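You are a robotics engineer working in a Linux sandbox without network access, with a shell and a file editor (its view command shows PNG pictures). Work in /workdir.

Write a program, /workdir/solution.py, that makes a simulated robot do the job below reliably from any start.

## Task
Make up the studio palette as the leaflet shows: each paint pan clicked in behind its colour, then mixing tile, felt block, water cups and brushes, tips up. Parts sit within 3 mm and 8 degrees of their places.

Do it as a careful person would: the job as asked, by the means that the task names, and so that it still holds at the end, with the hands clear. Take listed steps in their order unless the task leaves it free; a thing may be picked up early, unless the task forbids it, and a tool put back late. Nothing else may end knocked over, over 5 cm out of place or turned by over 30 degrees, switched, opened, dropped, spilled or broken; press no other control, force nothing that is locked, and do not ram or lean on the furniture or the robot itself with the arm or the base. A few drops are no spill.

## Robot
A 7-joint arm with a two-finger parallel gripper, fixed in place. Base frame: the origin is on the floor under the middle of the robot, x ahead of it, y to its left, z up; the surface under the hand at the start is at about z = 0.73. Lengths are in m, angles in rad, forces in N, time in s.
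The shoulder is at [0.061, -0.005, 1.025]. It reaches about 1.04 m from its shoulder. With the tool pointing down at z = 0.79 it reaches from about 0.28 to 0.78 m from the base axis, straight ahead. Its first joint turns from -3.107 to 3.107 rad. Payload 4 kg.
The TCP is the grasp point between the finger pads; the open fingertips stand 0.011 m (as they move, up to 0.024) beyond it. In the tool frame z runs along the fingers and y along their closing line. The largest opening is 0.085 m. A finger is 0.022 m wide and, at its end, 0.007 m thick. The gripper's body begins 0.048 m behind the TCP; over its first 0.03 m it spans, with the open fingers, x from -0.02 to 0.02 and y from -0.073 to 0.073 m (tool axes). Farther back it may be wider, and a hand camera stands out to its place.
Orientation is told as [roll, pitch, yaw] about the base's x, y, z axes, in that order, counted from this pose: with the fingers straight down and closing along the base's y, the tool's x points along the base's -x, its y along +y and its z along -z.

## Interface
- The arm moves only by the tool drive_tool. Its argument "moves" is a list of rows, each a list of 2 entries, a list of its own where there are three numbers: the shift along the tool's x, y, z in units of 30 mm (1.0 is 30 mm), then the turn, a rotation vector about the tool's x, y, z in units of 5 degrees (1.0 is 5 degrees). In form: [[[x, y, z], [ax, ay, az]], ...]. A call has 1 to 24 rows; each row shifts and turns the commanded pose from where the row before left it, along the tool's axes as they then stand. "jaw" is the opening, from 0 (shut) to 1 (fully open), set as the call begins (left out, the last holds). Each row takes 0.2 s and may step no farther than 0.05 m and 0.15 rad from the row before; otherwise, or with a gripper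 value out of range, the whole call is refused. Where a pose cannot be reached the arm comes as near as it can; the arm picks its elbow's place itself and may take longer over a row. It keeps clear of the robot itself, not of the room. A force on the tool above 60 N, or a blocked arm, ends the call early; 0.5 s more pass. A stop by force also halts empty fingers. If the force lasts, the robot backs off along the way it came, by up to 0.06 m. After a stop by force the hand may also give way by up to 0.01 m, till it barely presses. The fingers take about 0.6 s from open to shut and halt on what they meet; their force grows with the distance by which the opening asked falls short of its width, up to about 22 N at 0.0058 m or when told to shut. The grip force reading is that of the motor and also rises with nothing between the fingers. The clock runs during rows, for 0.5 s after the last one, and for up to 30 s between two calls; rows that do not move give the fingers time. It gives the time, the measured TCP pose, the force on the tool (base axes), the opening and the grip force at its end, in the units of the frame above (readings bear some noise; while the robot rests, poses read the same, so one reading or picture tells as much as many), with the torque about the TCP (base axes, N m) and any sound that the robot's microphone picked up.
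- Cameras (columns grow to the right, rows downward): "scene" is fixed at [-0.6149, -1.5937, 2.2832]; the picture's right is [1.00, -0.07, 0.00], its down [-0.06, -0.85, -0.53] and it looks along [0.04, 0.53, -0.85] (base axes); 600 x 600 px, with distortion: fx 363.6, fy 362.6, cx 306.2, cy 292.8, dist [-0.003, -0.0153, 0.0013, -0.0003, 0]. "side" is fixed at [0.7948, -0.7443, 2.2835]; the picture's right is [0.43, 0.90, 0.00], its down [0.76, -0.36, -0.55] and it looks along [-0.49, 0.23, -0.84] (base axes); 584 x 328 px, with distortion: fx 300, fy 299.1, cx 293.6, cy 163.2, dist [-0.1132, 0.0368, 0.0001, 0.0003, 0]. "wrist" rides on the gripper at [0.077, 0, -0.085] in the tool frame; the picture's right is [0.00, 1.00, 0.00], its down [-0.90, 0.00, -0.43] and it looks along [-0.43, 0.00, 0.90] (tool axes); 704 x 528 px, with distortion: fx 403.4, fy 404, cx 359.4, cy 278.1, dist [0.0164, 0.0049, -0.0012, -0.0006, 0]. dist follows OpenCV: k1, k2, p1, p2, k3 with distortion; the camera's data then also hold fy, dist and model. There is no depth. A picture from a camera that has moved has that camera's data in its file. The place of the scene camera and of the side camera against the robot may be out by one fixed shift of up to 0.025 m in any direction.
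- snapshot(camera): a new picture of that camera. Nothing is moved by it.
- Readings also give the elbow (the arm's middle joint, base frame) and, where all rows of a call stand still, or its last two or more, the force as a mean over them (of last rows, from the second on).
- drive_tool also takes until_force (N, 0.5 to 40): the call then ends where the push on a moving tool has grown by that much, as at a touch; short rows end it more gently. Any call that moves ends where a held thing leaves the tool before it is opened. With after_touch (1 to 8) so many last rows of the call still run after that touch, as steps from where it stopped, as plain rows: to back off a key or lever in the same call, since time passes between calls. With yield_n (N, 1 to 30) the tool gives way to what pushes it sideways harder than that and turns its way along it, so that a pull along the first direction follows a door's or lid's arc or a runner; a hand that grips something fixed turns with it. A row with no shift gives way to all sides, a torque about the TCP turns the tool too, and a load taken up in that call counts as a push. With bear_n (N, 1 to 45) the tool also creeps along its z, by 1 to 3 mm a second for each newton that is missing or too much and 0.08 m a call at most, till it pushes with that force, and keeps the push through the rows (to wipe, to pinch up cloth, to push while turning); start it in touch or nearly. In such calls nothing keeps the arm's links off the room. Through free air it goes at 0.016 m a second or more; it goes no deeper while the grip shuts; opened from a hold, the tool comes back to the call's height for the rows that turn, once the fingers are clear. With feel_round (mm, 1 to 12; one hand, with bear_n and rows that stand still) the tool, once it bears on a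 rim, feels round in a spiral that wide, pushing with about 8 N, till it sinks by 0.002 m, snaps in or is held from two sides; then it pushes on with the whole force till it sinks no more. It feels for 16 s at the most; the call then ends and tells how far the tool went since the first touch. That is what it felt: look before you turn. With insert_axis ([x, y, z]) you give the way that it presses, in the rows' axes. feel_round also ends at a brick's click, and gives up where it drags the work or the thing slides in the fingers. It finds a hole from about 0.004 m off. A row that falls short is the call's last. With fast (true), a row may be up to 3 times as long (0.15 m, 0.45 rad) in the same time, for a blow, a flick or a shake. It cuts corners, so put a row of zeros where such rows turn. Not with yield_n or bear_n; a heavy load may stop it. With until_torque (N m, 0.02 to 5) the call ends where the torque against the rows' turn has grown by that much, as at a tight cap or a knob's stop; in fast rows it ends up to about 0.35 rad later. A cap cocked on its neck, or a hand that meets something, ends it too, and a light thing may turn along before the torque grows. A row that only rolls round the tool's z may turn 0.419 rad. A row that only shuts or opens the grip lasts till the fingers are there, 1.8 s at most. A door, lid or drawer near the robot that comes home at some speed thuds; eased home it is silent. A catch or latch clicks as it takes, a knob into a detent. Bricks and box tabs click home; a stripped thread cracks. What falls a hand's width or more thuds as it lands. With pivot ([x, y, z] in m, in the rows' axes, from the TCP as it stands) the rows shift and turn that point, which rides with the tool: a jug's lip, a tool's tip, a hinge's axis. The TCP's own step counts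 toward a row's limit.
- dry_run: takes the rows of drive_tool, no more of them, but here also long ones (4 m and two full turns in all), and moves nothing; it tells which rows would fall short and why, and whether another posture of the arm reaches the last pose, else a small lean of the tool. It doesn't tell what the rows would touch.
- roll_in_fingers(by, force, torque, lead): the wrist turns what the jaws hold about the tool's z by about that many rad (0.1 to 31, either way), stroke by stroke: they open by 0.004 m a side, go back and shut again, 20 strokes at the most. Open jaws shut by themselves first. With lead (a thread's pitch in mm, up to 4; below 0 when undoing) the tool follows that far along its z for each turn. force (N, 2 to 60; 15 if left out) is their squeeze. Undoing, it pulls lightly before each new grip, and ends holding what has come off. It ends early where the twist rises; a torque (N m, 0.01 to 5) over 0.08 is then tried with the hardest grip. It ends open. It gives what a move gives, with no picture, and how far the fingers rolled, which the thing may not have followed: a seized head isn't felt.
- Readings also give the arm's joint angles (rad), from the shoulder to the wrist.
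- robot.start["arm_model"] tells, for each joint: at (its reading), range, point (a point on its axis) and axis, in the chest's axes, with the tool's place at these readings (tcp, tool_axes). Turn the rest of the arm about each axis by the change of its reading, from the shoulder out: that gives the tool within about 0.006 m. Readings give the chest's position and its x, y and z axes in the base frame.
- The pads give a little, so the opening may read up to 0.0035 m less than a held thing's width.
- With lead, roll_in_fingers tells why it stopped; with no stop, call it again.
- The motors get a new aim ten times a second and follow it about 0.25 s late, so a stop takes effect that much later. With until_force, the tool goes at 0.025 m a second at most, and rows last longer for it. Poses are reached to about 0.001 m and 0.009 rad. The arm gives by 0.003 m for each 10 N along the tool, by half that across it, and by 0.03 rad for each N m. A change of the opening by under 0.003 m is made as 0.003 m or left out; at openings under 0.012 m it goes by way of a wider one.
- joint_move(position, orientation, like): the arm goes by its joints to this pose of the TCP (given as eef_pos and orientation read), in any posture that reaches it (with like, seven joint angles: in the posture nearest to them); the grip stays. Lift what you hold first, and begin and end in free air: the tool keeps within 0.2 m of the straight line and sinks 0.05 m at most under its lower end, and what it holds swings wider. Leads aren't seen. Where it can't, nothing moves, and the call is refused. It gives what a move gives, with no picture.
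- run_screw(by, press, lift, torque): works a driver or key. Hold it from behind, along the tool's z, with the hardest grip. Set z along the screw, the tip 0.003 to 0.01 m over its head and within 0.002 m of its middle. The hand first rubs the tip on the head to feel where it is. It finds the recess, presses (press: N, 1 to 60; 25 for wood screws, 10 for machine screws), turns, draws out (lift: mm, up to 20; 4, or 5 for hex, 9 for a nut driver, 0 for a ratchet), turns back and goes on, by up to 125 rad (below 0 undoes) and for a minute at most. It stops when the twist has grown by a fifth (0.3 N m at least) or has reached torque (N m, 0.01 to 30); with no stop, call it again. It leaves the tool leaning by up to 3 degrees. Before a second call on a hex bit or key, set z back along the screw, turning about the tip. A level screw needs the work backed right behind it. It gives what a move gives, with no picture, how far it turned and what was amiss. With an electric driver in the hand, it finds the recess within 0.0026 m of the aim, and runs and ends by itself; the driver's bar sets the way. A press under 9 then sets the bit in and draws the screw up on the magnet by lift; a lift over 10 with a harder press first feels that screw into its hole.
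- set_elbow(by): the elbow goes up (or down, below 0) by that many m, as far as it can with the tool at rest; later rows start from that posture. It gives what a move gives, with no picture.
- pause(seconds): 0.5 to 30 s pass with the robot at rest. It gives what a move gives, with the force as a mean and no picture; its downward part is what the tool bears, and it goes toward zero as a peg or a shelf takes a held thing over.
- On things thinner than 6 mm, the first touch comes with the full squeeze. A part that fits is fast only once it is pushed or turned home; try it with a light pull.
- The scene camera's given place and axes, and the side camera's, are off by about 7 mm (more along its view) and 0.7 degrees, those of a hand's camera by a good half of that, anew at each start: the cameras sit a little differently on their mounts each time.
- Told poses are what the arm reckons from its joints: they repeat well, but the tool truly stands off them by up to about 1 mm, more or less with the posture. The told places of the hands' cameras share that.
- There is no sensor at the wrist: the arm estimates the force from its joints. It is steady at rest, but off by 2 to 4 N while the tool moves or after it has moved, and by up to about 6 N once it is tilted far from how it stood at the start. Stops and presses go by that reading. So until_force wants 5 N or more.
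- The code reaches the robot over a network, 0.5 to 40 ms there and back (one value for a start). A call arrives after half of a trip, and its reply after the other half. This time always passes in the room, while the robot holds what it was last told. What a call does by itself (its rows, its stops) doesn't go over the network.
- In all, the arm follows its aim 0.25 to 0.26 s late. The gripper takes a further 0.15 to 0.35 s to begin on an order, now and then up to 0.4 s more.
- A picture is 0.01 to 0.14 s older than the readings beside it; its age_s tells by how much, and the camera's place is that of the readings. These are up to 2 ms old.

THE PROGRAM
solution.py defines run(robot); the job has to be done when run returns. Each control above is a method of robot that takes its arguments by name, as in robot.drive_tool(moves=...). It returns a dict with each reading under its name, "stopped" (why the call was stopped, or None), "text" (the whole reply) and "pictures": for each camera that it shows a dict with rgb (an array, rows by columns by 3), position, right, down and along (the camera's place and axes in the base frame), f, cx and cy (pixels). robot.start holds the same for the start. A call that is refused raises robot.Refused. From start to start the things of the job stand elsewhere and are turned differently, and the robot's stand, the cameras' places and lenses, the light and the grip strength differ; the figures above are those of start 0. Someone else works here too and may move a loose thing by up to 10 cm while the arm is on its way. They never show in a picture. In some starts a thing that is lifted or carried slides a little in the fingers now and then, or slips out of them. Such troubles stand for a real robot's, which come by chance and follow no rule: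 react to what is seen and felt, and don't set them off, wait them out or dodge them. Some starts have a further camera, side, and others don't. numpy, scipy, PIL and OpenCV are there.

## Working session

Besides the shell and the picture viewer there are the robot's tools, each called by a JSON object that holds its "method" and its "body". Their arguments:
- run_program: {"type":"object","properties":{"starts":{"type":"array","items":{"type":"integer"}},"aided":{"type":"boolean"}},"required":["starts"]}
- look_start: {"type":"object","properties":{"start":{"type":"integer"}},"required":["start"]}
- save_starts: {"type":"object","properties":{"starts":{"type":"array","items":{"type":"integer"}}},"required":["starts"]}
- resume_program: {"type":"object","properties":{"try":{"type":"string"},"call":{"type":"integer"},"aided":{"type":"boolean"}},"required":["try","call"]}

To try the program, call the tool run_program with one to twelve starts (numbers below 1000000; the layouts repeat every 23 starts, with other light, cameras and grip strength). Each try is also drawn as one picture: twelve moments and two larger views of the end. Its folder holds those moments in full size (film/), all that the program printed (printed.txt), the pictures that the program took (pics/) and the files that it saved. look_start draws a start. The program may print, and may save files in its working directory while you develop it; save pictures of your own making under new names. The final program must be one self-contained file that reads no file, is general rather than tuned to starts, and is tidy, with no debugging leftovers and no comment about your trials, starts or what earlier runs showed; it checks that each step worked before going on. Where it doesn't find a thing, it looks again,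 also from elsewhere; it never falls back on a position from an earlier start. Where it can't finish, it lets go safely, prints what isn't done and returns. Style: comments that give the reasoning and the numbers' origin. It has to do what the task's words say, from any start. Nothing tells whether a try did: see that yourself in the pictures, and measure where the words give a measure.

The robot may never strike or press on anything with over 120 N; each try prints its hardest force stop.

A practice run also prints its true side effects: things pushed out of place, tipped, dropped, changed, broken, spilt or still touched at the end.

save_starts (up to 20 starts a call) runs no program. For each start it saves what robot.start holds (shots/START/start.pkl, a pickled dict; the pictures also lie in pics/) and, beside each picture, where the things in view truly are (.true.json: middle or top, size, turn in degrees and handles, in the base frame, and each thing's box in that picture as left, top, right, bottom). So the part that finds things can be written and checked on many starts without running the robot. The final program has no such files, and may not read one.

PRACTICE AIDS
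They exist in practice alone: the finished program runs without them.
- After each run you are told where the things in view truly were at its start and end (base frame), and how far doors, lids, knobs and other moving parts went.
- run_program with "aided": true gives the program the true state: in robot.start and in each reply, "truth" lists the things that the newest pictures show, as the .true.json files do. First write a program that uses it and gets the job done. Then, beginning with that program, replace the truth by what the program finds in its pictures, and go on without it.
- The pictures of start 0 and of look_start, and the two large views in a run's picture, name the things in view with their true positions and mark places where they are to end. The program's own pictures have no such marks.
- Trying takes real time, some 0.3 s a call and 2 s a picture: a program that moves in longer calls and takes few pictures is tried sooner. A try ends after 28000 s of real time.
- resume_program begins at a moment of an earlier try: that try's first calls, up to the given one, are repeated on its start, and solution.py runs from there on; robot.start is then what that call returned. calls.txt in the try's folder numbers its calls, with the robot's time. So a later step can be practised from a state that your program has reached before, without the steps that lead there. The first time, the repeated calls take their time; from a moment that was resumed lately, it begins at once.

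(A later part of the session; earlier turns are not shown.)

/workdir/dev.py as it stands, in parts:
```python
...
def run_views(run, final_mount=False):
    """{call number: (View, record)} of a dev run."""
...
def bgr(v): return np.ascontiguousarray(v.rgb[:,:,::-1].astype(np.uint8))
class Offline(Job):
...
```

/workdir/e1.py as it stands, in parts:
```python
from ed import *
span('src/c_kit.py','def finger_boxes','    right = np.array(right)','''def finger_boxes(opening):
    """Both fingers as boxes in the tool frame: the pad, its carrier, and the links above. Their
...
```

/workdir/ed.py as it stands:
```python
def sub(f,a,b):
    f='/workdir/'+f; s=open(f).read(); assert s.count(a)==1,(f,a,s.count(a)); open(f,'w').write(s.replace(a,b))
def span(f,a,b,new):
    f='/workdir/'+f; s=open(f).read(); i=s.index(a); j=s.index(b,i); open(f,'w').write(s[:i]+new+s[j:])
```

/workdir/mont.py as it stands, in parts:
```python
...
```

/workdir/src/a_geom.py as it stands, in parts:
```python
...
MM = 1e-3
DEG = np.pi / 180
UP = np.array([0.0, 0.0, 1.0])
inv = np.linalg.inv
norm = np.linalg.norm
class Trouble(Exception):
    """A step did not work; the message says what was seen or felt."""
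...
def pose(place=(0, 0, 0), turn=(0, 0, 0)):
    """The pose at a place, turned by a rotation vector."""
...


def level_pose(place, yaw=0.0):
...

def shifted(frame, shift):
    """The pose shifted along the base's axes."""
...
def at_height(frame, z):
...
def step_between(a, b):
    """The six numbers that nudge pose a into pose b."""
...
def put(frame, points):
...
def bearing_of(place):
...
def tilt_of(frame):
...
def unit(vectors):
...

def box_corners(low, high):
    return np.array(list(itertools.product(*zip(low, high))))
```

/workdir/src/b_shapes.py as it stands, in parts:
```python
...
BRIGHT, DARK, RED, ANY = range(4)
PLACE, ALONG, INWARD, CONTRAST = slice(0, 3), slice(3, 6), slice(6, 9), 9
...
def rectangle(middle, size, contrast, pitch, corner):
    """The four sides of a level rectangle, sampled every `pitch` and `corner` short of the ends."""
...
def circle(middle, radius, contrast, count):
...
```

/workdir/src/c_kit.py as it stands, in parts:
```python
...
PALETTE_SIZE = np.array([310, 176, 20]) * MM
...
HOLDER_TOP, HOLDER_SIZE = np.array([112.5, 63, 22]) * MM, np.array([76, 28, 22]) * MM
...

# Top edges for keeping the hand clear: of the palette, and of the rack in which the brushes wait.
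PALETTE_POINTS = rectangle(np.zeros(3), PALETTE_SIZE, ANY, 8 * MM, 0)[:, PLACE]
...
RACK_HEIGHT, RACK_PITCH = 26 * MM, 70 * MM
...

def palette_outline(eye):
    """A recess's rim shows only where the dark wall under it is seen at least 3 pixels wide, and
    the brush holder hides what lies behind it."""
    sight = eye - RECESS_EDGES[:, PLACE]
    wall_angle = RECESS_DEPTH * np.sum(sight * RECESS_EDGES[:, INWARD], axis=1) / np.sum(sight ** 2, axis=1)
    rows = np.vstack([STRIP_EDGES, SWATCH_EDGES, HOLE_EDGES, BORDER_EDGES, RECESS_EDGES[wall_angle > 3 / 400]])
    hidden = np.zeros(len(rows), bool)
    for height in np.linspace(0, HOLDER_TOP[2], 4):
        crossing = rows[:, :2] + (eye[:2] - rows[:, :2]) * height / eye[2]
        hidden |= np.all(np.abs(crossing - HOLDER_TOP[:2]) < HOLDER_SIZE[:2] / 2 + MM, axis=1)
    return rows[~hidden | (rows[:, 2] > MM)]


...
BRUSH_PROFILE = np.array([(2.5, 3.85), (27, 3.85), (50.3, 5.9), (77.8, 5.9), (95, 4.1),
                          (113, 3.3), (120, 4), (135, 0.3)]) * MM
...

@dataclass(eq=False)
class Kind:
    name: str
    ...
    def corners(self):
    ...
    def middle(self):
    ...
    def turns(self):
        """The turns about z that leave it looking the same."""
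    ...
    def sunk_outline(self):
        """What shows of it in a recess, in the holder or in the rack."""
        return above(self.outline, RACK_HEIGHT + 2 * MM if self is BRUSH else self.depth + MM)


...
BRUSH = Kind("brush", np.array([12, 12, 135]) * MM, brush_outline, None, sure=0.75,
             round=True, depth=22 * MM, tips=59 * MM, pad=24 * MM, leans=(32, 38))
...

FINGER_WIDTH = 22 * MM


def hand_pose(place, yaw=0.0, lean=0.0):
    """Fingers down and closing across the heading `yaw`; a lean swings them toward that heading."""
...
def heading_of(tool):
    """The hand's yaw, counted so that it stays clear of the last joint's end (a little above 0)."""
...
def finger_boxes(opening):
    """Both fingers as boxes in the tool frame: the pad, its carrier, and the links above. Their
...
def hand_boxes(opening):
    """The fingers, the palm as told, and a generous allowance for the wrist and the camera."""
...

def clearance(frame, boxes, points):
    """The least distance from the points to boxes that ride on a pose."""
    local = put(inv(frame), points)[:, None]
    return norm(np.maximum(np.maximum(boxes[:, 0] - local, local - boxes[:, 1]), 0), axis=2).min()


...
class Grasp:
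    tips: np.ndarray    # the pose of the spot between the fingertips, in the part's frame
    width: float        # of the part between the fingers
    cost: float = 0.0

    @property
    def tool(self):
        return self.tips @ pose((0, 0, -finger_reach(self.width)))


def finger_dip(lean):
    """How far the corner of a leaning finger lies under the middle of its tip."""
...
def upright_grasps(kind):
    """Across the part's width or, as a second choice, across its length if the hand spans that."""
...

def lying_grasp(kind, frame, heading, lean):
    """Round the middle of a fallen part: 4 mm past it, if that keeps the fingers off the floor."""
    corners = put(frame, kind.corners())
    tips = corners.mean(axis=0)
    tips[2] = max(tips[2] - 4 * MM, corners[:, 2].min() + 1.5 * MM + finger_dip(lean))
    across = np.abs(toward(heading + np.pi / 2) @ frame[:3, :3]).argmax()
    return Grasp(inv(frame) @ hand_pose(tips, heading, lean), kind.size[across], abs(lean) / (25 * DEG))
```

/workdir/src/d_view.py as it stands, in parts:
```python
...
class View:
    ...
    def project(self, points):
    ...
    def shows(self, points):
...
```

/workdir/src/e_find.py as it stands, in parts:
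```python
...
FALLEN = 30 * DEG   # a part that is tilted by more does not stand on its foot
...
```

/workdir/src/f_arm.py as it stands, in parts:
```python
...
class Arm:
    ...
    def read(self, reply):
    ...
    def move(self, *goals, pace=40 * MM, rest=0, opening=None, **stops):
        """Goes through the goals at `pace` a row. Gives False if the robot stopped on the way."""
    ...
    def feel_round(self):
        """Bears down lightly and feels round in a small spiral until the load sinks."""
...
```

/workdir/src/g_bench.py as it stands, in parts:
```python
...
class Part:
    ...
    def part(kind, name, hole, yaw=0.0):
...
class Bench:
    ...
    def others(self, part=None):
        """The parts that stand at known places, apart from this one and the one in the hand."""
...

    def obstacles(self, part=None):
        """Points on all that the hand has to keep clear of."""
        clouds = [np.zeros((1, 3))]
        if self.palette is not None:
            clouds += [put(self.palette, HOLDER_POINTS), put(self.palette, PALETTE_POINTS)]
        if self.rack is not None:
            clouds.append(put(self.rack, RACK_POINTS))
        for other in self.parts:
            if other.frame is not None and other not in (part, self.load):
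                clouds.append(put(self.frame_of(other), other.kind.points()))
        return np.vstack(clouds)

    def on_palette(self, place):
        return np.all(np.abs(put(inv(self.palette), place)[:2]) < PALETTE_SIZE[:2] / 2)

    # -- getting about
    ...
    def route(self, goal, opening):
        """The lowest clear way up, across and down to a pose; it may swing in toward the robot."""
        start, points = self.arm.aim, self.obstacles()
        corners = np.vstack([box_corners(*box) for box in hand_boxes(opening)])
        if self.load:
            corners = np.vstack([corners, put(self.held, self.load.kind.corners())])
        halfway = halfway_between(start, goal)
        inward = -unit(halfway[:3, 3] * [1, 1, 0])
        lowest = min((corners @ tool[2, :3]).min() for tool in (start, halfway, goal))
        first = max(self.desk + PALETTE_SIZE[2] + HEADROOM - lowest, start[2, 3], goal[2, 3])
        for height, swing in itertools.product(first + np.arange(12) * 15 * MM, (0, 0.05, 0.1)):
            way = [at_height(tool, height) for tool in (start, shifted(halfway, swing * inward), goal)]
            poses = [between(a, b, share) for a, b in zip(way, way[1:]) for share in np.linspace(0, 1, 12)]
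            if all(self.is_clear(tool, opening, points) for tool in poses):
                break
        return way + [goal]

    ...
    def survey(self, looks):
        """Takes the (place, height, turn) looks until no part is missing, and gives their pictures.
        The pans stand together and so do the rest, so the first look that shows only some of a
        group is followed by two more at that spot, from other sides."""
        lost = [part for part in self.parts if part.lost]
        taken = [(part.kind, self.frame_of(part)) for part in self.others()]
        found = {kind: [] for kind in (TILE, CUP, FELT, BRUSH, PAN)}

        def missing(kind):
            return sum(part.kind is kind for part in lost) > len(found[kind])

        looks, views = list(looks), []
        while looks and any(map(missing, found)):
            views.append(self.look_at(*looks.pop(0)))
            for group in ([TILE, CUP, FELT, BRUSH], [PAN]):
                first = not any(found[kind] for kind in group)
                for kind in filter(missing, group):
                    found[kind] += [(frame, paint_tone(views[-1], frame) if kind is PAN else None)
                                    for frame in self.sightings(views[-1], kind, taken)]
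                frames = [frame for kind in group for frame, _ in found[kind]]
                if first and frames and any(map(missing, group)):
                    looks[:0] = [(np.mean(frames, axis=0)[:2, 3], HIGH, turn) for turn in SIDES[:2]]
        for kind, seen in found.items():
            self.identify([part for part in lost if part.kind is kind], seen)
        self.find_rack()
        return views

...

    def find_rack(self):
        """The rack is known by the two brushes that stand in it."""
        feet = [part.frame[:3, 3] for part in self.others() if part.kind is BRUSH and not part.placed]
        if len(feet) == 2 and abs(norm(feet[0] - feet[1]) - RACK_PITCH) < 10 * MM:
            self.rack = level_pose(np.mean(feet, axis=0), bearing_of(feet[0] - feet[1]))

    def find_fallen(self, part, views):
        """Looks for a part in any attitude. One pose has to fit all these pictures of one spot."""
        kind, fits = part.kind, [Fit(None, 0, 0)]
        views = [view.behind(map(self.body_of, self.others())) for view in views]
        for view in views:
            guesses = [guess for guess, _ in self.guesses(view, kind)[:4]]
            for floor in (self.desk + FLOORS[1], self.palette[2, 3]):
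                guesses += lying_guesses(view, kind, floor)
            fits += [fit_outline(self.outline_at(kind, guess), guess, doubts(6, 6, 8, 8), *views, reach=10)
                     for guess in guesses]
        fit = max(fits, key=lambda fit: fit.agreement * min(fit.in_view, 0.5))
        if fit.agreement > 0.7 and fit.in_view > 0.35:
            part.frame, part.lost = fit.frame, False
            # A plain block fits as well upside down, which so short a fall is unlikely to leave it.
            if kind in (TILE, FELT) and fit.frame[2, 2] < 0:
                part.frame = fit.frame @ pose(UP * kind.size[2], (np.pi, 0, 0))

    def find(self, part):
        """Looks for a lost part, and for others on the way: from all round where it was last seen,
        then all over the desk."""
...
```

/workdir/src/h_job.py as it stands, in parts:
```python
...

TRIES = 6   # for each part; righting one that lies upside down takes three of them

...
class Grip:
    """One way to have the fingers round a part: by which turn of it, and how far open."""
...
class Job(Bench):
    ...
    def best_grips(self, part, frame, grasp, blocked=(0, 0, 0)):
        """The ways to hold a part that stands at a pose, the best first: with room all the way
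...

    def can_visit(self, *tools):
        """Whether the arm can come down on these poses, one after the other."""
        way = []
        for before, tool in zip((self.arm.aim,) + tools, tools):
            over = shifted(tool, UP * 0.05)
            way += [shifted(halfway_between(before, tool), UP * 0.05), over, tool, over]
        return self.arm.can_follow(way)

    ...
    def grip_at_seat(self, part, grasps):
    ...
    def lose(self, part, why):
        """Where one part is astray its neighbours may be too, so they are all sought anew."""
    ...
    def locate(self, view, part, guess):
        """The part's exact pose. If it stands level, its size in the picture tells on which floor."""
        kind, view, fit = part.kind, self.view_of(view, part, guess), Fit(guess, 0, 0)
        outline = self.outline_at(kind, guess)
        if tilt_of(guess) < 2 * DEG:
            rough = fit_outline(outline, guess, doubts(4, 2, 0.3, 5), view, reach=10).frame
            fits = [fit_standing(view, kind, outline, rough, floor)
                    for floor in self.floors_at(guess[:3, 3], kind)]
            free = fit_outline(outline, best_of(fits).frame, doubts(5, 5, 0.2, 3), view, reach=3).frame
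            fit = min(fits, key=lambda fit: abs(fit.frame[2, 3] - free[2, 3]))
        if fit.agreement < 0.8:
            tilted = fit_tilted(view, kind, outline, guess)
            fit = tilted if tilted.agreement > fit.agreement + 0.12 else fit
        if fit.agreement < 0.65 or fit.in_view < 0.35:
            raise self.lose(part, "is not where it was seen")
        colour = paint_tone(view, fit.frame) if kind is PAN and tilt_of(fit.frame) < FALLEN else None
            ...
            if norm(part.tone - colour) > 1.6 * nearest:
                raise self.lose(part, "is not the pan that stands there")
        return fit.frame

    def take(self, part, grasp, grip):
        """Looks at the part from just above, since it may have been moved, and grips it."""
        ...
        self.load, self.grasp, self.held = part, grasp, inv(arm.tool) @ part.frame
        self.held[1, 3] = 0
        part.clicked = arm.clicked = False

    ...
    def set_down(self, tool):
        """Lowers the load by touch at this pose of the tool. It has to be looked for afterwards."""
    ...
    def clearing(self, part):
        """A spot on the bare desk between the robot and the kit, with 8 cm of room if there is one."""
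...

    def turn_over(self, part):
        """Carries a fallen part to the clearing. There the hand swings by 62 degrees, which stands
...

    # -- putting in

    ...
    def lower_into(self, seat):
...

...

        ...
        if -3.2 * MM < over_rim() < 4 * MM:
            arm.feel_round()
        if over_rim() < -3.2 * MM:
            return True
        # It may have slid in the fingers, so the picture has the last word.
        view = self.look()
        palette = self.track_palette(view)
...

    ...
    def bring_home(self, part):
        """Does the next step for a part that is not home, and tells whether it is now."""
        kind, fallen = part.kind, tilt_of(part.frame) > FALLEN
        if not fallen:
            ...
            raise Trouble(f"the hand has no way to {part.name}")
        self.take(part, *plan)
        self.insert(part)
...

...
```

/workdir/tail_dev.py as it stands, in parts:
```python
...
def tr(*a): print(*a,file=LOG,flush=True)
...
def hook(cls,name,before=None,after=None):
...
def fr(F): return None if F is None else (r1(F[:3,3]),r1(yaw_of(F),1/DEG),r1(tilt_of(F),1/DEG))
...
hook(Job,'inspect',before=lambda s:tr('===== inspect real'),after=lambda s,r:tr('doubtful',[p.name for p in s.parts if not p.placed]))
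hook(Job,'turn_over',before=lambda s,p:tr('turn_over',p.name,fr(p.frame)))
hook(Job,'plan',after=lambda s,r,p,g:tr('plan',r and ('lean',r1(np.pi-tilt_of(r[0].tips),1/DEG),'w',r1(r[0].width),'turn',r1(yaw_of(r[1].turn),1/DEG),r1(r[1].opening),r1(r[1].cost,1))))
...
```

```bash
cd /workdir && for d in runs/*/; do [ -f $d/trace.txt ] && awk -v d=$d '/^=====/{p=$0} /left the tool/{print d, p, substr($0,1,110)}' $d/trace.txt; done | cut -c1-210; grep -l "left the tool" runs/*/calls.txt 2>/dev/null | wc -l; ls runs | wc -l
```

```text
runs/013_start15/ ===== paint pan 3 real 197s   #78 t143.2 drive 5 {'until_force': 8} [539.0, 69.4, 793.3] [0.1, -12.7, 6.6] F [0.9, -0.8, 0.9] w 0.0 24.6 j
runs/015_start13/ ===== mixing tile real 462s   #295 t424.4 drive 16 {} [529.9, -119.9, 809.0] [0.2, -10.1, -84.8] F [0.7, -0.7, -0.7] w 27.3 1.1 j [-0.13, 
runs/015_start19/ ===== felt block real 539s   #311 t444.9 drive 13 {} [464.7, -157.8, 811.4] [0.1, -10.3, -89.7] F [-0.4, -3.9, 0.0] w 0.0 21.0 j [-0.22, 
runs/015_start20/ ===== brush 2 real 629s   #394 t548.9 drive 12 {} [627.0, -193.6, 916.0] [-0.2, -32.5, -44.7] F [1.2, -1.2, -1.7] w 0.0 18.6 j [-1.04,
0
57
```

```bash
cd /workdir && python digest.py 015 6 | cut -c1-230
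```

```text
015_start5 end 630.6 pics 73 snaps 12 feels ['3', '8', '11', '12', 'brush 2', 'brush 2'] min {'track': 0.95, 'locate': (0.81, 'water cup 1'), 'load': (0.89, 'water cup 2'), 'home': (0.83, 'pan 8')} worst home [1.5 2.5 1.9] end rea
     pan 7 #154 TROUBLE paint pan 7 is not where it was seen d=[-0.0, 0.0, 0.0, -0.0, -0.0, -0.0] ag 0.00 iv 0.00 [0.99, 0.97, 0.0, 0.0, 0.0, 0.0, 0.0, 0.0, 0.0, 0.0, 0.0, 0.0, 0.0, 0.0, 0.0, 0.0]
     water cup 2 #348 load [-0.0, -0.3, -6.1, 4.8, 1.9, 0.3] 0.41 0.89
     brush 2 #391 seated False brush 2 ag 0.98 iv 1.00 off [2.1, 4.0] turn 4.4 TRUE mop brush [0.636, -0.032, 0.817] -76.0 5 [0.749, 0.885]
     brush 2 #391 TROUBLE brush 2 is not in its place yet d=[-1.9, 3.7, 2.4, 26.3, 16.2, -5.7] ag 0.29 iv 1.00 [0.95, 0.88, 0.92, 0.77, 0.77, 0.96, 0.68, 0.98, 0.65, 0.98, 0.15, 0.16, 0.15, 0.26, 0.23, 0.29]
     brush 2 #395 locate moved [-0.4, 0.3, 0.1, -1.1, 6.0, 16.7] [0.99, 0.99, 0.69, 0.24, 0.22, 0.3, 0.2, 0.22, 0.16]
     brush 2 #401 load [1.7, -0.6, -1.6, -4.5, -50.0, -0.1] 0.84 0.95
015_start9 end 597.0 pics 71 snaps 12 feels ['4', '10', '11'] min {'track': 0.79, 'locate': (0.8, 'water cup 1'), 'load': (0.85, 'water cup 1'), 'home': (0.89, 'water cup 1')} worst home [1.1 2.2 1.8] end real 645s
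     pan 11 #255 seated False paint pan 11 ag 0.94 iv 1.00 off [0.7, 2.2] turn 2.9 TRUE purple paint pan [0.572, 0.053, 0.752] -98.0 0 [0.744, 0.76]
     pan 11 #255 TROUBLE paint pan 11 is not in its place yet d=[-1.0, 3.0, 2.8, 57.8, -113.6, 11.8] ag 0.28 iv 1.00 [0.9, 0.96, 0.96, 0.74, 0.39, 0.92, 0.94, 0.95, 0.8, 0.89, 0.27, 0.27, 0.25, 0.29, 0.27, 0.28]
     pan 12 #272 seated False paint pan 12 ag 0.97 iv 1.00 off [0.6, 2.2] turn 3.0 TRUE blue paint pan [0.568, 0.018, 0.752] -98.0 0 [0.744, 0.76]
     pan 12 #272 TROUBLE paint pan 12 is not in its place yet d=[-0.8, 3.0, 3.0, 28.0, -122.7, 4.8] ag 0.28 iv 1.00 [0.92, 0.95, 0.94, 0.7, 0.3, 0.93, 0.97, 0.98, 0.87, 0.9, 0.25, 0.2, 0.26, 0.38, 0.28, 0.28]
     pan 11 #276 locate moved [0.6, -0.1, 0.1, 7.4, -34.8, 0.1] [0.98, 0.98, 0.84, 0.77, 0.76, 0.76, 0.79, 0.76, 0.57]
     pan 12 #297 locate moved [0.6, -0.1, 0.4, 14.3, -38.7, 8.3] [0.98, 0.97, 0.86, 0.78, 0.76, 0.78, 0.78, 0.97, 0.56]
015_start11 end 584.6 pics 68 snaps 12 feels ['4', '6', '9', '10', '12'] min {'track': 0.94, 'locate': (0.84, 'water cup 2'), 'load': (0.89, 'water cup 1'), 'home': (0.91, 'water cup 2')} worst home [2.1 2.4 1. ] end real 637s
     pan 8 #176 TROUBLE paint pan 8 is not where it was seen d=[0.0, -0.0, -0.0, -0.0, 0.0, -0.0] ag 0.00 iv 0.00 [0.98, 0.99, 0.0, 0.0, 0.0, 0.0, 0.0, 0.0, 0.0, 0.0, 0.0, 0.0, 0.0, 0.0, 0.0, 0.0]
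     inspect #398 seated False brush 1 ag 0.00 iv 0.00 off [0.0, 0.0] turn 0.0 TRUE mop brush [0.618, -0.177, 0.817] -110.0 0 [0.75, 0.885]
     inspect #400 seated False brush 1 ag 0.00 iv 0.00 off [0.0, 0.0] turn 0.0 TRUE mop brush [0.618, -0.177, 0.817] -110.0 0 [0.75, 0.885]
015_start13 end 574.1 pics 68 snaps 12 feels ['3', '5', '7'] min {'track': 0.83, 'locate': (0.83, 'water cup 1'), 'load': (0.82, 'water cup 2'), 'home': (0.89, 'water cup 1')} worst home [1.2 1.6 1.2] end real 622s
     pan 12 #261 TROUBLE paint pan 12 is not where it was seen d=[0.0, 0.0, 0.0, -0.0, -0.0, 0.0] ag 0.00 iv 0.00 [0.95, 0.97, 0.0, 0.0, 0.0, 0.0, 0.0, 0.0, 0.0, 0.0, 0.0, 0.0, 0.0, 0.0, 0.0, 0.0]
     mixing tile #295 t424.4 drive 16 {} [529.9, -119.9, 809.0] [0.2, -10.1, -84.8] F [0.7, -0.7, -0.7] w 27.3 1.1 j [-0.13, 1.75, 0.71, 1.48] stopped in row 4: the held thing left the tool
     mixing tile #295 TROUBLE mixing tile is no longer between the fingers d=[-0.1, -0.0, 0.1, -0.2, 0.3, -0.0] ag 0.93 iv 1.00 [0.71, 0.96, 0.81, 0.96, 0.96, 0.9, 0.92, 0.45, 0.24, 0.96, 0.96, 0.93, 0.42, 0.48, 0.94, 0.93
015_start14 end 543.9 pics 65 snaps 12 feels ['3', '6', '10'] min {'track': 0.93, 'locate': (0.83, 'water cup 2'), 'load': (0.86, 'water cup 2'), 'home': (0.9, 'water cup 1')} worst home [1.7 2.2 1. ] end real 611s
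     pan 3 #74 load [-0.8, 0.1, -2.0, 1.2, -4.2, -2.4] 0.51 0.94
     felt block #306 load [-0.1, 0.8, -2.0, 4.0, -4.8, 0.4] 0.91 0.95
     inspect #385 seated False brush 1 ag 1.00 iv 0.09 off [0.1, -0.0] turn 0.1 TRUE mop brush [0.61, -0.121, 0.817] -116.0 0 [0.75, 0.885]
015_start16 end 725.1 pics 86 snaps 12 feels ['1', '5', '11', '12', '11', 'brush 2', 'brush 2'] min {'track': 0.75, 'locate': (0.82, 'water cup 2'), 'load': (0.85, 'brush 1'), 'home': (0.84, 'pan 12')} worst home [1.6 1.8 2. ] end
     pan 11 #279 seated False paint pan 11 ag 0.91 iv 1.00 off [0.8, 1.8] turn 3.1 TRUE purple paint pan [0.628, -0.053, 0.752] -82.0 0 [0.744, 0.76]
     pan 11 #279 TROUBLE paint pan 11 is not in its place yet d=[1.9, 3.1, 0.5, 36.7, -0.8, 36.1] ag 0.36 iv 1.00 [0.97, 0.93, 0.92, 0.7, 0.23, 0.97, 0.91, 0.98, 0.87, 0.89, 0.29, 0.13, 0.21, 0.39, 0.29, 0.36]
     pan 11 #305 locate moved [0.4, -0.2, -0.0, 1.2, -33.5, 4.8] [1.0, 0.99, 0.73, 0.8, 0.79, 0.35, 0.83, 0.99, 0.65]
     felt block #350 load [0.0, 0.9, -2.3, 1.8, 6.6, 1.9] 0.92 0.97
     brush 2 #425 seated False brush 2 ag 0.96 iv 1.00 off [4.4, 0.7] turn 2.6 TRUE mop brush [0.689, -0.118, 0.818] -97.0 3 [0.75, 0.885]
     brush 2 #425 TROUBLE brush 2 is not in its place yet d=[-1.8, 0.4, 2.6, -52.6, -121.3, -5.4] ag 0.98 iv 1.00 [0.97, 0.86, 0.9, 0.75, 0.75, 0.98, 0.96, 0.98, 0.98, 0.98, 0.22, 0.22, 0.22, 0.24, 0.22, 0.98]
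015_start17 end 607.4 pics 75 snaps 12 feels ['2', '4', '5', '8'] min {'track': 0.79, 'locate': (0.8, 'water cup 1'), 'load': (0.87, 'pan 3'), 'home': (0.83, 'pan 11')} worst home [1.2 1.9 1.6] end real 684s
     pan 10 #233 TROUBLE paint pan 10 is not where it was seen d=[0.0, 0.0, 0.0, -0.0, 0.0, 0.0] ag 0.00 iv 0.00 [0.9, 0.92, 0.0, 0.0, 0.0, 0.0, 0.0, 0.0, 0.0, 0.0, 0.0, 0.0, 0.0, 0.0, 0.0, 0.0]
     brush 2 #401 seated False brush 2 ag 0.99 iv 1.00 off [6.3, 2.4] turn 5.1 TRUE mop brush [0.606, -0.008, 0.817] -70.0 5 [0.75, 0.885]
     brush 2 #401 TROUBLE brush 2 is not in its place yet d=[2.9, 1.6, 1.2, 13.9, 55.3, 11.8] ag 0.22 iv 1.00 [0.96, 0.95, 0.96, 0.96, 0.69, 0.99, 0.78, 0.99, 0.99, 0.47, 0.43, 0.72, 0.33, 0.16, 0.12, 0.22]
     brush 2 #405 locate moved [0.0, -0.2, -0.0, 0.0, -5.8, 23.4] [0.99, 0.99, 0.99, 0.22, 0.15, 0.2, 0.23, 0.21, 0.3]
     brush 2 #411 load [-1.6, -0.1, -1.8, 5.6, 8.8, 0.0] 0.83 0.95
     inspect #421 seated False brush 2 ag 1.00 iv 0.19 off [0.7, 0.1] turn 0.2 TRUE mop brush [0.609, -0.012, 0.817] -72.0 0 [0.75, 0.885]
015_start18 end 579.3 pics 67 snaps 12 feels ['3', '8', '10'] min {'track': 0.89, 'locate': (0.84, 'water cup 1'), 'load': (0.88, 'water cup 1'), 'home': (0.9, 'water cup 1')} worst home [1.1 1.5 1.8] end real 616s
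     brush 2 #383 seated False brush 2 ag 0.99 iv 1.00 off [2.9, 1.9] turn 2.7 TRUE mop brush [0.584, -0.035, 0.818] -92.0 4 [0.75, 0.885]
     brush 2 #383 TROUBLE brush 2 is not in its place yet d=[-1.6, 0.3, 1.6, -41.2, -5.6, 1.7] ag 0.96 iv 1.00 [0.96, 0.92, 0.92, 0.92, 0.62, 0.91, 0.99, 0.99, 0.72, 0.99, 0.15, 0.19, 0.12, 0.21, 0.19, 0.96]
     brush 2 #387 locate moved [-2.3, 0.6, -0.5, -13.3, 23.6, -54.2] [0.87, 0.87, 0.88, 0.79, 0.25, 0.81, 0.22, 0.25, 0.19]
     brush 2 #393 load [1.8, 1.1, -0.5, 7.5, -25.0, 0.2] 0.92 0.92
015_start19 end 615.1 pics 69 snaps 12 feels ['1', '8', '9', '12', 'brush 2'] min {'track': 0.94, 'locate': (0.86, 'water cup 2'), 'load': (0.83, 'pan 7'), 'home': (0.9, 'water cup 1')} worst home [2.1 1.8 1.4] end real 725s
     felt block #311 t444.9 drive 13 {} [464.7, -157.8, 811.4] [0.1, -10.3, -89.7] F [-0.4, -3.9, 0.0] w 0.0 21.0 j [-0.22, 1.93, 0.64, 1.38] stopped in row 6: the held thing left the tool
     felt block #311 TROUBLE felt block is no longer between the fingers d=[-0.0, 0.0, -0.0, 0.3, 0.8, 0.1] ag 0.94 iv 1.00 [0.42, 0.45, 0.95, 0.95, 0.98, 0.88, 0.88, 0.88, 0.71, 0.98, 0.99, 0.95, 0.61, 0.56, 0.94, 0.94]
     felt block #321 fallen felt block False ([474.2, -213.7, 757.4], -91.7, 159.2) [0.89, 0.89, 0.89, 0.89, 0.89, 0.89] TRUE felt blotting block [0.477, -0.214, 0.746] -92.0 23 [0.729, 0.762]
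     felt block #321 turn_over felt block ([474.2, -213.7, 757.4], -91.7, 159.2)
     felt block #321 TROUBLE the hand has no way to felt block where it fell d=[13.0, -1.3, 2.6, 133.4, 399.0, -195.6] ag 0.24 iv 0.76 [0.26, 0.26, 0.32, 0.3, 0.37, 0.37, 0.43, 0.43, 0.4, 0.36, 0.3, 0.33, 0.21, 0.21, 0.27
     felt block #321 turn_over felt block ([474.2, -213.7, 757.4], -91.7, 159.2)
015_start20 end 576.5 pics 70 snaps 12 feels ['8', '10', '11'] min {'track': 0.93, 'locate': (0.8, 'water cup 2'), 'load': (0.86, 'pan 7'), 'home': (0.9, 'water cup 1')} worst home [1.  1.5 1.5] end real 664s
     felt block #308 load [-0.3, -0.0, -2.8, 0.5, -12.0, 6.2] 0.76 0.94
     water cup 1 #325 TROUBLE water cup 1 cannot be made out between the fingers d=[1.0, 0.4, -2.5, -6.2, -51.3, -3.9] ag 0.28 iv 0.80 [0.86, 0.41, 0.55, 0.85, 0.87, 0.97, 0.14, 0.2, 0.2, 0.46, 0.29, 0.38, 0.35, 0.15, 0.28
     brush 2 #394 #394 t548.9 drive 12 {} [627.0, -193.6, 916.0] [-0.2, -32.5, -44.7] F [1.2, -1.2, -1.7] w 0.0 18.6 j [-1.04, 1.72, 1.03, 1.52] stopped in row 5: the held thing left the tool heard: thud
     brush 2 #394 TROUBLE brush 2 is no longer between the fingers d=[-0.9, -0.0, 1.3, -0.1, -0.7, 0.5] ag 0.99 iv 1.00 [0.18, 0.98, 0.95, 1.0, 0.99, 1.0, 0.95, 0.93, 0.94, 0.81, 0.79, 0.95, 0.97, 0.99, 0.99, 0.99]
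     brush 2 #401 fallen brush 2 False ([641.4, -141.2, 736.6], -99.8, 89.4) [0.9, 0.9, 0.9, 0.9, 0.9, 0.9] TRUE mop brush [0.637, -0.101, 0.817] -105.0 0 [0.75, 0.885]
     brush 2 #401 turn_over brush 2 ([641.4, -141.2, 736.6], -99.8, 89.4)
015_start21 end 628.1 pics 72 snaps 12 feels ['3', '6', '7', '9', '11', 'brush 2'] min {'track': 0.93, 'locate': (0.86, 'water cup 1'), 'load': (0.91, 'water cup 2'), 'home': (0.9, 'water cup 2')} worst home [1.7 2.1 1.2] end real
     pan 11 #255 seated False paint pan 11 ag 1.00 iv 0.27 off [0.4, 2.0] turn 1.4 TRUE purple paint pan [0.545, 0.054, 0.752] -103.0 0 [0.744, 0.76]
     pan 11 #259 load [0.2, -0.0, -1.9, -0.4, -4.6, 2.5] 0.89 0.98
     brush 2 #397 seated False brush 2 ag 0.99 iv 1.00 off [0.5, 3.8] turn 2.4 TRUE mop brush [0.585, -0.032, 0.818] -92.0 3 [0.75, 0.885]
     brush 2 #397 TROUBLE brush 2 is not in its place yet d=[-0.9, 3.4, -0.6, 35.6, 8.1, 18.5] ag 0.18 iv 1.00 [0.95, 0.9, 0.93, 0.93, 0.77, 0.96, 0.76, 0.99, 0.84, 0.99, 0.2, 0.21, 0.2, 0.22, 0.19, 0.18]
     brush 2 #401 locate moved [-0.4, 0.1, 0.8, 0.2, -0.6, 8.3] [0.99, 0.99, 0.99, 0.2, 0.19, 0.2, 0.19, 0.2, 0.19]
     brush 2 #407 load [1.7, -0.1, -1.7, 7.3, -44.1, 0.4] 0.83 0.93
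015_start22 end 56.7 pics 10 snaps 0 feels [] min {} worst home [0, 0, 0] end real 164s
     setup #21 TROUBLE the palette is nowhere to be seen d=[3.5, -3.7, 1.8, -14.5, 2.0, -2.7] ag 0.25 iv 0.46 [0.39, 0.23, 0.79, 0.42, 0.38, 0.55, 0.33, 0.48, 0.38, 0.52, 0.23, 0.18, 0.17, 0.18, 0.17, 0.25]
```

```bash
cd /workdir && python - <<'E'
from ed import *
# ---- geometry
sub('src/a_geom.py','''def box_corners(low, high):''','''def is_over(frame, size, points):
    """Which points lie over a rectangle about a pose's origin."""
    return np.all(np.abs(put(inv(frame), points)[..., :2]) < size[:2] / 2, axis=-1)


def box_corners(low, high):''')
# ---- kit
span('src/c_kit.py','# Top edges for keeping the hand clear','def palette_outline','''# Tile, felt and cups wait on a board, at whose far end the brushes stand in a rack.
BOARD_SIZE = np.array([170, 238, 8]) * MM
RACK_TOP, RACK_SIZE, RACK_PITCH = np.array([0, 87, 26]) * MM, np.array([120, 30, 26]) * MM, 70 * MM

# Top edges for keeping the hand clear, each pair in the frame of its lower piece.
PALETTE_POINTS, BOARD_POINTS = (
    np.vstack([rectangle(top, size, ANY, 8 * MM, 0)[:, PLACE] for top, size in pieces])
    for pieces in (((np.zeros(3), PALETTE_SIZE), (HOLDER_TOP, HOLDER_SIZE)),
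                   ((np.zeros(3), BOARD_SIZE), (RACK_TOP, RACK_SIZE))))


''')
sub('src/c_kit.py','RACK_HEIGHT + 2 * MM if','RACK_TOP[2] + 2 * MM if')
span('src/c_kit.py','def clearance(frame','@dataclass(eq=False)\nclass Grasp','''def corners_of(boxes):
    return np.vstack([box_corners(*box) for box in boxes])


def clearance(frame, boxes, points):
    """The least distance from the points to boxes that ride on a pose."""
    local = put(inv(frame), points)[:, None]
    return norm(np.maximum(np.maximum(boxes[:, 0] - local, local - boxes[:, 1]), 0), axis=2).min(initial=1)


def raised(tool, rise):
    """The tool drawn up from a grasp at right angles to its closing line, past the part's sides."""
    way = UP - tool[2, 1] * tool[:3, 1]
    return shifted(tool, way * rise / way[2])


def hover_pose(tool, kind, frame, gap=28 * MM):
    """The tool raised from a grasp until its fingers are this far over the part."""
    fingers = put(tool, corners_of(finger_boxes(kind.size[1])))
    return raised(tool, put(frame, kind.corners())[:, 2].max() + gap - fingers[:, 2].min())


''')
s=open('src/c_kit.py').read(); i=s.index('def lying_grasp')
open('src/c_kit.py','w').write(s[:i]+'''def loose_grasps(kind, frame):
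    """Grasps from above for a part in any attitude, across each of its axes that lies nearly level.
    The best is round its middle; where that is hemmed in, nearer to an end or to its top will do."""
    up = frame[2, :3]
    for axis, side in itertools.product(range(3), (1, -1)):
        across = side * np.eye(3)[axis]
        if abs(up[axis]) > MOST_ROLL or kind.size[axis] > 50 * MM:
            continue
        down = unit(across * (up @ across) - up)
        ahead = np.cross(across, down)
        turn = Rotation.from_matrix(np.c_[ahead, across, down]).as_rotvec()
        length = np.diag(kind.size)[np.abs(ahead).argmax()]
        # The fingertips end 4 mm past the middle at the most, and 5 mm under the top at the least.
        depths = np.linspace(4 * MM, 5 * MM - np.abs(down) @ kind.size / 2 * (kind is not BRUSH), 4)
        for share, depth, lean in itertools.product((0, -0.15, 0.15, -0.35, 0.35), depths, (0, -12, 12, -24, 24)):
            spot = kind.middle() + share * length
            width = 2 * np.interp(spot[2], *BRUSH_PROFILE.T) if kind is BRUSH else kind.size[axis]
            tips = pose(spot + down * (depth - finger_dip(lean * DEG) / 2), turn) @ pose(turn=(0, lean * DEG, 0))
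            yield Grasp(tips, width, 6 * abs(share) + (depths[0] - depth) / (3 * MM) + abs(lean) / 25)


# A brush that lies with its x down is taken with the lean by which it can be stood up again. The
# corners of the fingers then end 1.5 mm over the floor.
ASLANT = Grasp(hand_pose((4.5 * MM - finger_dip(52 * DEG), 0, 64 * MM), 0, 38 * DEG), BRUSH.size[1])


''')
sub('src/c_kit.py','FINGER_WIDTH = 22 * MM\n','FINGER_WIDTH = 22 * MM\nMOST_ROLL = np.sin(35 * DEG)    # of the closing line from level\n')
E
grep -n "RACK_\|\.rack\|HOLDER_POINTS\|PALETTE_POINTS\|lying_grasp\|blocked" src/*.py tail_dev.py dev.py | cut -c1-170
```

```text
src/c_kit.py:33:RACK_TOP, RACK_SIZE, RACK_PITCH = np.array([0, 87, 26]) * MM, np.array([120, 30, 26]) * MM, 70 * MM
src/c_kit.py:36:PALETTE_POINTS, BOARD_POINTS = (
src/c_kit.py:39:                   ((np.zeros(3), BOARD_SIZE), (RACK_TOP, RACK_SIZE))))
src/c_kit.py:138:        return above(self.outline, RACK_TOP[2] + 2 * MM if self is BRUSH else self.depth + MM)
src/g_bench.py:21:    blocked: tuple = (0, 0, 0)  # the fingers' closing line when they last met something beside it
src/g_bench.py:50:        self.rack = None
src/g_bench.py:74:            clouds += [put(self.palette, HOLDER_POINTS), put(self.palette, PALETTE_POINTS)]
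src/g_bench.py:75:        if self.rack is not None:
src/g_bench.py:76:            clouds.append(put(self.rack, RACK_POINTS))
src/g_bench.py:292:        if view.shows(put(self.palette, PALETTE_POINTS)).any():
src/g_bench.py:354:        if len(feet) == 2 and abs(norm(feet[0] - feet[1]) - RACK_PITCH) < 10 * MM:
src/g_bench.py:355:            self.rack = level_pose(np.mean(feet, axis=0), bearing_of(feet[0] - feet[1]))
src/h_job.py:18:    def best_grips(self, part, frame, grasp, blocked=(0, 0, 0)):
src/h_job.py:34:                        + abs(twist + 25 * DEG) / (90 * DEG) + 12 * (tool[:3, 1] @ blocked) ** 2)
src/h_job.py:50:            for take, leave in itertools.product(self.best_grips(part, part.frame, grasp, part.blocked)[:4],
src/h_job.py:105:                part.blocked = tool[:3, 1]
src/h_job.py:146:        self.travel(shifted(tool, UP * (RACK_HEIGHT + 6 * MM)))
src/h_job.py:173:            grasp = lying_grasp(kind, frame, bearing_of(side * top), lean * DEG)
src/h_job.py:178:            for grip in self.best_grips(part, frame, grasp, part.blocked)[:1]:
src/h_job.py:283:            plan = self.plan(part, [lying_grasp(kind, part.frame, bearing_of(part.frame[:3, 2]), -52 * DEG)])
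tail_dev.py:40:    VIEWS.append(dict(n=s.robot.n,tool=v.tool,opening=s.arm.opening,mount=s.mount,palette=s.palette,desk=s.desk,rack=s.rack,load=s.load and s.load.name,hel
dev.py:40:        s.depth_error=0.0; s.rack=rec.get("rack"); s.grasp=Grasp(*rec['grasp']) if rec.get('grasp') else (next(upright_grasps(s.load.kind)) if s.load else None)
```

```bash
cd /workdir && python - <<'E'
from ed import *
span('src/c_kit.py','        # The fingertips end 4 mm past the middle at the most','# A brush that lies','''        # The fingertips end 4 mm past the middle; on flat sides, 5 mm under the top are enough.
        least = 2 * MM if kind.round else 5 * MM - np.abs(down) @ kind.size / 2
        for share, depth, lean in itertools.product((0, -0.15, 0.15, -0.3, 0.3), np.linspace(4 * MM, least, 4),
                                                    np.radians((0, -12, 12, -24, 24))):
            spot = kind.middle() + share * length
            width = 2 * np.interp(spot[2], *BRUSH_PROFILE.T) if kind is BRUSH else kind.size[axis]
            yield Grasp(pose(spot + depth * down, turn) @ pose(turn=(0, lean, 0)), width,
                        6 * abs(share) + (4 * MM - depth) / (3 * MM) + abs(lean) / (25 * DEG))


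''')
g='src/g_bench.py'
sub(g,'''    blocked: tuple = (0, 0, 0)  # the fingers' closing line when they last met something beside it
''','''    blocked: tuple = ()         # poses of the tool at which the fingers met something beside it
''')
sub(g,'        self.rack = None\n','        self.board = None\n')
span(g,'        clouds = [np.zeros((1, 3))]','        for other in self.parts:\n            if other.frame is not None and other not in','''        clouds = [np.zeros((0, 3))] + [put(frame, points) for frame, _, points in self.plates()]
''')
sub(g,'''    def obstacles(self, part=None):''','''    def plates(self):
        """The pose, size and edges of the board and of the palette, as far as they are known."""
        both = (self.board, BOARD_SIZE, BOARD_POINTS), (self.palette, PALETTE_SIZE, PALETTE_POINTS)
        return [plate for plate in both if plate[0] is not None]

    def obstacles(self, part=None):''')
sub(g,'''        return np.all(np.abs(put(inv(self.palette), place)[:2]) < PALETTE_SIZE[:2] / 2)
''','''        return is_over(self.palette, PALETTE_SIZE, place)

    def floor_under(self, points):
        heights = np.full(len(points), self.desk)
        for frame, size, _ in self.plates():
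            heights[is_over(frame, size, points)] = frame[2, 3]
        return heights
''')
sub(g,'corners = np.vstack([box_corners(*box) for box in hand_boxes(opening)])','corners = corners_of(hand_boxes(opening))')
sub(g,'self.find_rack()','self.find_board()')
span(g,'    def find_rack(self):','    def find_fallen','''    def find_board(self):
        """The board is known by the two brushes that stand in its rack."""
        feet = [part.frame[:3, 3] for part in self.others() if part.kind is BRUSH and not part.placed]
        if len(feet) == 2 and abs(norm(feet[0] - feet[1]) - RACK_PITCH) < 10 * MM:
            left, right = sorted(feet, key=bearing_of, reverse=True)
            self.board = level_pose((left + right) / 2, bearing_of(right - left)) @ pose(-RACK_TOP * [1, 1, 0])

''')
sub('tail_dev.py','rack=s.rack','board=s.board')
sub('dev.py','s.rack=rec.get("rack")','s.board=rec.get("board")')
E
python - <<'E'
import pickle,numpy as np
from dev import *
# check the board's outline against survey pictures of several runs
ims=[]
for r in ['015_start5','015_start9','015_start13','015_start16','015_start19','015_start21']:
    V=run_views(r,True); last=list(V.values())[12][1]; J=Offline(last); J.find_board()
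    best=max(list(V.values())[:14],key=lambda vr:vr[0].shows(put(J.board,BOARD_POINTS)).mean())[0]
    im=bgr(best)
    for u in best.project(put(J.board,BOARD_POINTS)): cv2.circle(im,tuple(int(a) for a in u),1,(0,255,0),-1)
    ims.append(cv2.resize(im,None,fx=.7,fy=.7,interpolation=cv2.INTER_AREA))
h=min(i.shape[0] for i in ims); w=min(i.shape[1] for i in ims); ims=[i[:h,:w] for i in ims]
cv2.imwrite('v/board.png',np.vstack([np.hstack(ims[:3]),np.hstack(ims[3:])]))
E
```

```text
Traceback (most recent call last):
  File "<stdin>", line 7, in <module>
  File "<stdin>", line 7, in <lambda>
  File "core", line 69, in put
TypeError: 'NoneType' object is not subscriptable
```

View /workdir/v/board.png

```text
The path /workdir/v/board.png does not exist. Please provide a valid path.
```

```bash
cd /workdir && timeout 200 python - <<'E'
import pickle,numpy as np
from dev import *
ims=[]
for r in ['015_start5','015_start9','015_start13','015_start16','015_start19','015_start21']:
    V=run_views(r,True); last=list(V.values())[22][1]; J=Offline(last); J.find_board()
    if J.board is None: print(r,'none',[(p.lost,p.frame is None) for p in J.parts[-2:]]); continue
    best=max(list(V.values())[:14],key=lambda vr:vr[0].shows(put(J.board,BOARD_POINTS)).mean())[0]
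    im=bgr(best)
    for u in best.project(put(J.board,BOARD_POINTS)): cv2.circle(im,tuple(int(a) for a in u),1,(0,255,0),-1)
    ims.append(cv2.resize(im,(490,370),interpolation=cv2.INTER_AREA))
while len(ims)<6: ims.append(ims[0]*0)
cv2.imwrite('v/board.png',np.vstack([np.hstack(ims[:3]),np.hstack(ims[3:])]))
E
```

```text
(no output)
```

View /workdir/v/board.png

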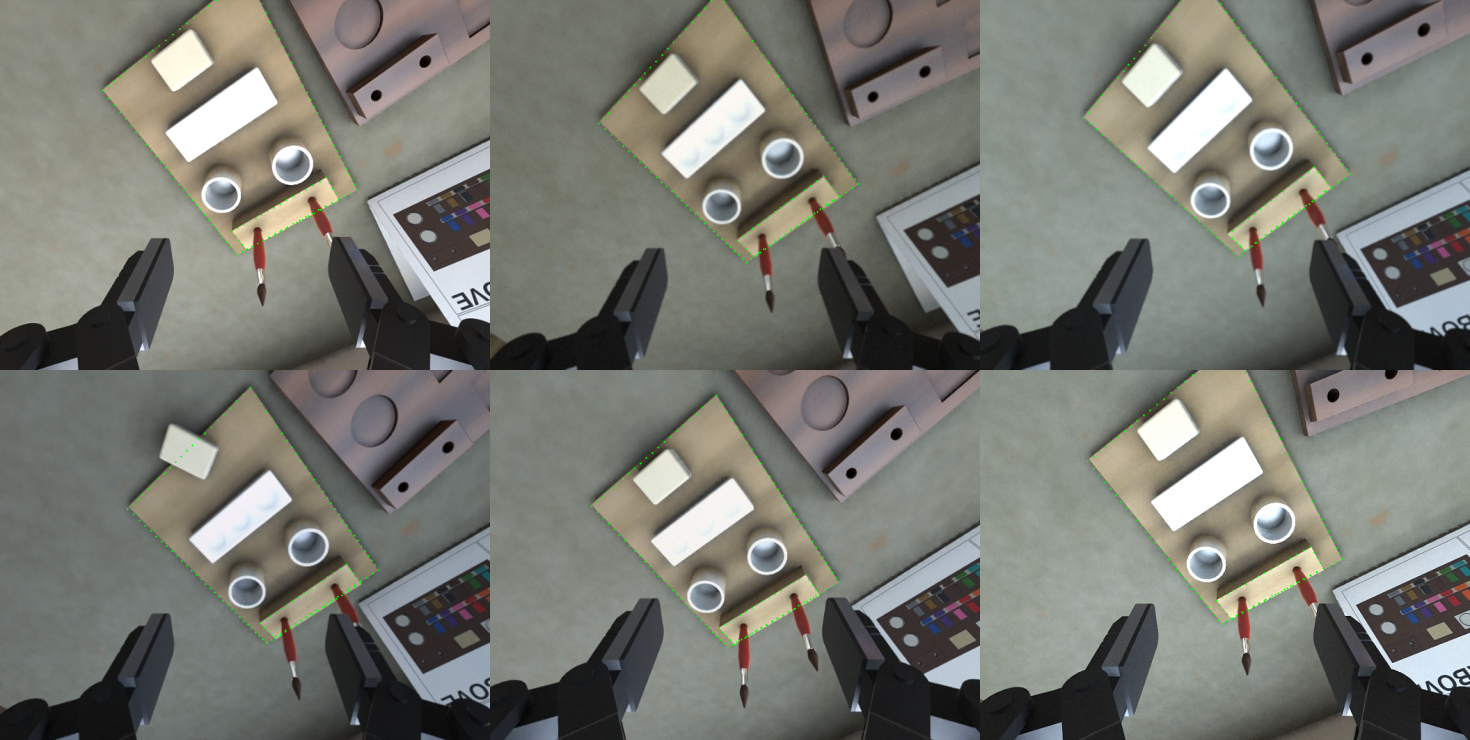

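```bash
cd /workdir && python - <<'E'
from ed import *
h='src/h_job.py'
span(h,'    def best_grips(self','    def can_visit','''    def best_grips(self, part, frame, grasp, blocked=()):
        """The ways to hold a part that stands at a pose, the best first: with room all the way
        down, short of the arm's full stretch, and with the camera on the robot's side."""
        kind, points, grips = part.kind, self.obstacles(part), []
        points = points[norm(points[:, :2] - frame[:2, 3], axis=1) < 0.25]
        for turn, gap in itertools.product(kind.turns() if grasp.turns else [np.eye(4)], (12 * MM, 4 * MM)):
            tool, opening = frame @ turn @ grasp.tool, grasp.width + gap
            twist = heading_of(tool) - bearing_of(tool[:3, 3])
            if not -205 * DEG < twist < 20 * DEG or abs(tool[2, 1]) > MOST_ROLL:
                continue
            stretch, boxes = self.arm.stretch(hover_pose(tool, kind, frame, 0)), hand_boxes(opening)
            corners = put(tool, corners_of(boxes))
            if stretch > 0.99 or np.any(corners[:, 2] < self.floor_under(corners) + 0.3 * MM):
                continue
            room = min(clearance(raised(tool, rise), boxes, points) for rise in np.arange(0, 0.1, 0.02))
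            again = sum((tool[:3, 1] @ other[:3, 1]) ** 2 for other in blocked
                        if norm(tool[:2, 3] - other[:2, 3]) < 15 * MM)
            if room > 0.3 * MM:
                cost = (8 * max(0, 1 - room / (10 * MM)) ** 2 + (gap < 10 * MM) + 60 * max(0, stretch - 0.94)
                        + abs(twist + 25 * DEG) / (90 * DEG) + 12 * again)
                grips.append(Grip(turn, opening, cost))
        return sorted(grips, key=lambda grip: grip.cost)

''')
sub(h,'part.blocked = tool[:3, 1]','part.blocked += (tool,)')
sub(h,'''        self.held[1, 3] = 0
        part.clicked = arm.clicked = False''','''        self.held[1, 3] -= put(self.held, kind.middle())[1]
        part.blocked, part.clicked, arm.clicked = (), False, False''')
sub(h,'(RACK_HEIGHT + 6 * MM)','(RACK_TOP[2] + 6 * MM)')
span(h,'    def turn_over(self','    # -- putting in','''    def set_out(self, part):
        """Carries a part that lies badly to the clearing. There the hand leans over, which stands it
        on an edge from where it drops onto its foot; one that is upside down needs that twice. A
        brush is only laid out with its tip to the right, to be taken aslant."""
        kind, spot, plans = part.kind, self.clearing(part), []
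        for grasp in loose_grasps(kind, part.frame):
            # The last joint cannot head the hand to the left, so that case goes in two steps.
            backward = kind is BRUSH and grasp.tips[2, 0] > 0
            heading = bearing_of(spot) - (0 if backward else np.pi / 2)
            # The camera lets the hand lean less toward its side than away from it.
            poses = [hand_pose(spot, heading, lean * DEG) @ inv(grasp.tips) for lean in range(-50, 41, 2)]
            aim = np.pi / 2 if kind is BRUSH else 0
            there = min(poses, key=lambda at: abs(tilt_of(at) - aim) + 0.1 * (np.pi - tilt_of(at @ grasp.tips)))
            there = shifted(there, UP * (spot[2] - put(there, kind.corners())[:, 2].min()))
            for grip in self.best_grips(part, part.frame, grasp, part.blocked)[:1]:
                cost = grasp.cost + grip.cost + abs(tilt_of(there) - aim) / (6 * DEG) + 4 * backward
                plans.append((cost, grasp, grip, there @ grasp.tool))
        for _, grasp, grip, tool in sorted(plans, key=lambda plan: plan[0])[:20]:
            if self.can_visit(part.frame @ grasp.tool, tool):
                self.take(part, grasp, grip)
                self.set_down(tool)
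                return
        raise Trouble(f"the hand has no way to {part.name} where it lies")

''')
span(h,'        kind, fallen = part.kind','        self.take(part, *plan)','''        if tilt_of(part.frame) < FALLEN:
            grasps = list(upright_grasps(part.kind))
            self.grip_at_seat(part, grasps)
        else:
            grasps = [ASLANT] if part.kind is BRUSH else []
        plan = self.plan(part, grasps)
        if plan is None:
            self.set_out(part)
            return False
''')
sub(h,'TRIES = 6   # for each part; righting one that lies upside down takes three of them','TRIES = 8   # for each part; righting one that lies upside down takes three of them')
sub(h,'''            arm.feel_round()
''','''            arm.feel_round()
            # The spiral ends off the middle, which would leave a brush leaning in its hole.
            if part.kind is BRUSH:
                arm.move(at_height(home, arm.tool[2, 3] + 0.4 * MM), pace=1.3 * MM)
''')
sub(h,'''                raise self.lose(part, "is not the pan that stands there")
        return fit.frame''','''                raise self.lose(part, "is not the pan that stands there")
        # The outline of a round part says nothing of its turn.
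        return fit.frame @ pose(turn=UP * -step_between(guess, fit.frame)[5]) if kind.round else fit.frame''')
g='src/g_bench.py'
sub(g,'''                part.frame = fit.frame @ pose(UP * kind.size[2], (np.pi, 0, 0))
''','''                part.frame = fit.frame @ pose(UP * kind.size[2], (np.pi, 0, 0))
            if kind.round:
                part.frame = fit.frame @ pose(turn=UP * bearing_of(-fit.frame[2]))
''')
c='src/c_kit.py'
sub(c,'''    cost: float = 0.0

''','''    cost: float = 0.0
    turns: bool = True  # whether it serves for all of the part's like-looking turns

''')
sub(c,'abs(lean) / (25 * DEG))\n\n\n# A brush','abs(lean) / (25 * DEG), turns=False)\n\n\n# A brush')
sub('tail_dev.py',"hook(Job,'turn_over',before=lambda s,p:tr('turn_over',p.name,fr(p.frame)))","hook(Job,'set_out',before=lambda s,p:tr('set_out',p.name,fr(p.frame)))")
sub('digest.py','turn_over','set_out|DROP')
E
grep -n "heading_of(self.grasp" src/*.py
```

```text
src/h_job.py:124:        pads = level_pose(UP * self.grasp.tips[2, 3], heading_of(self.grasp.tips))
```

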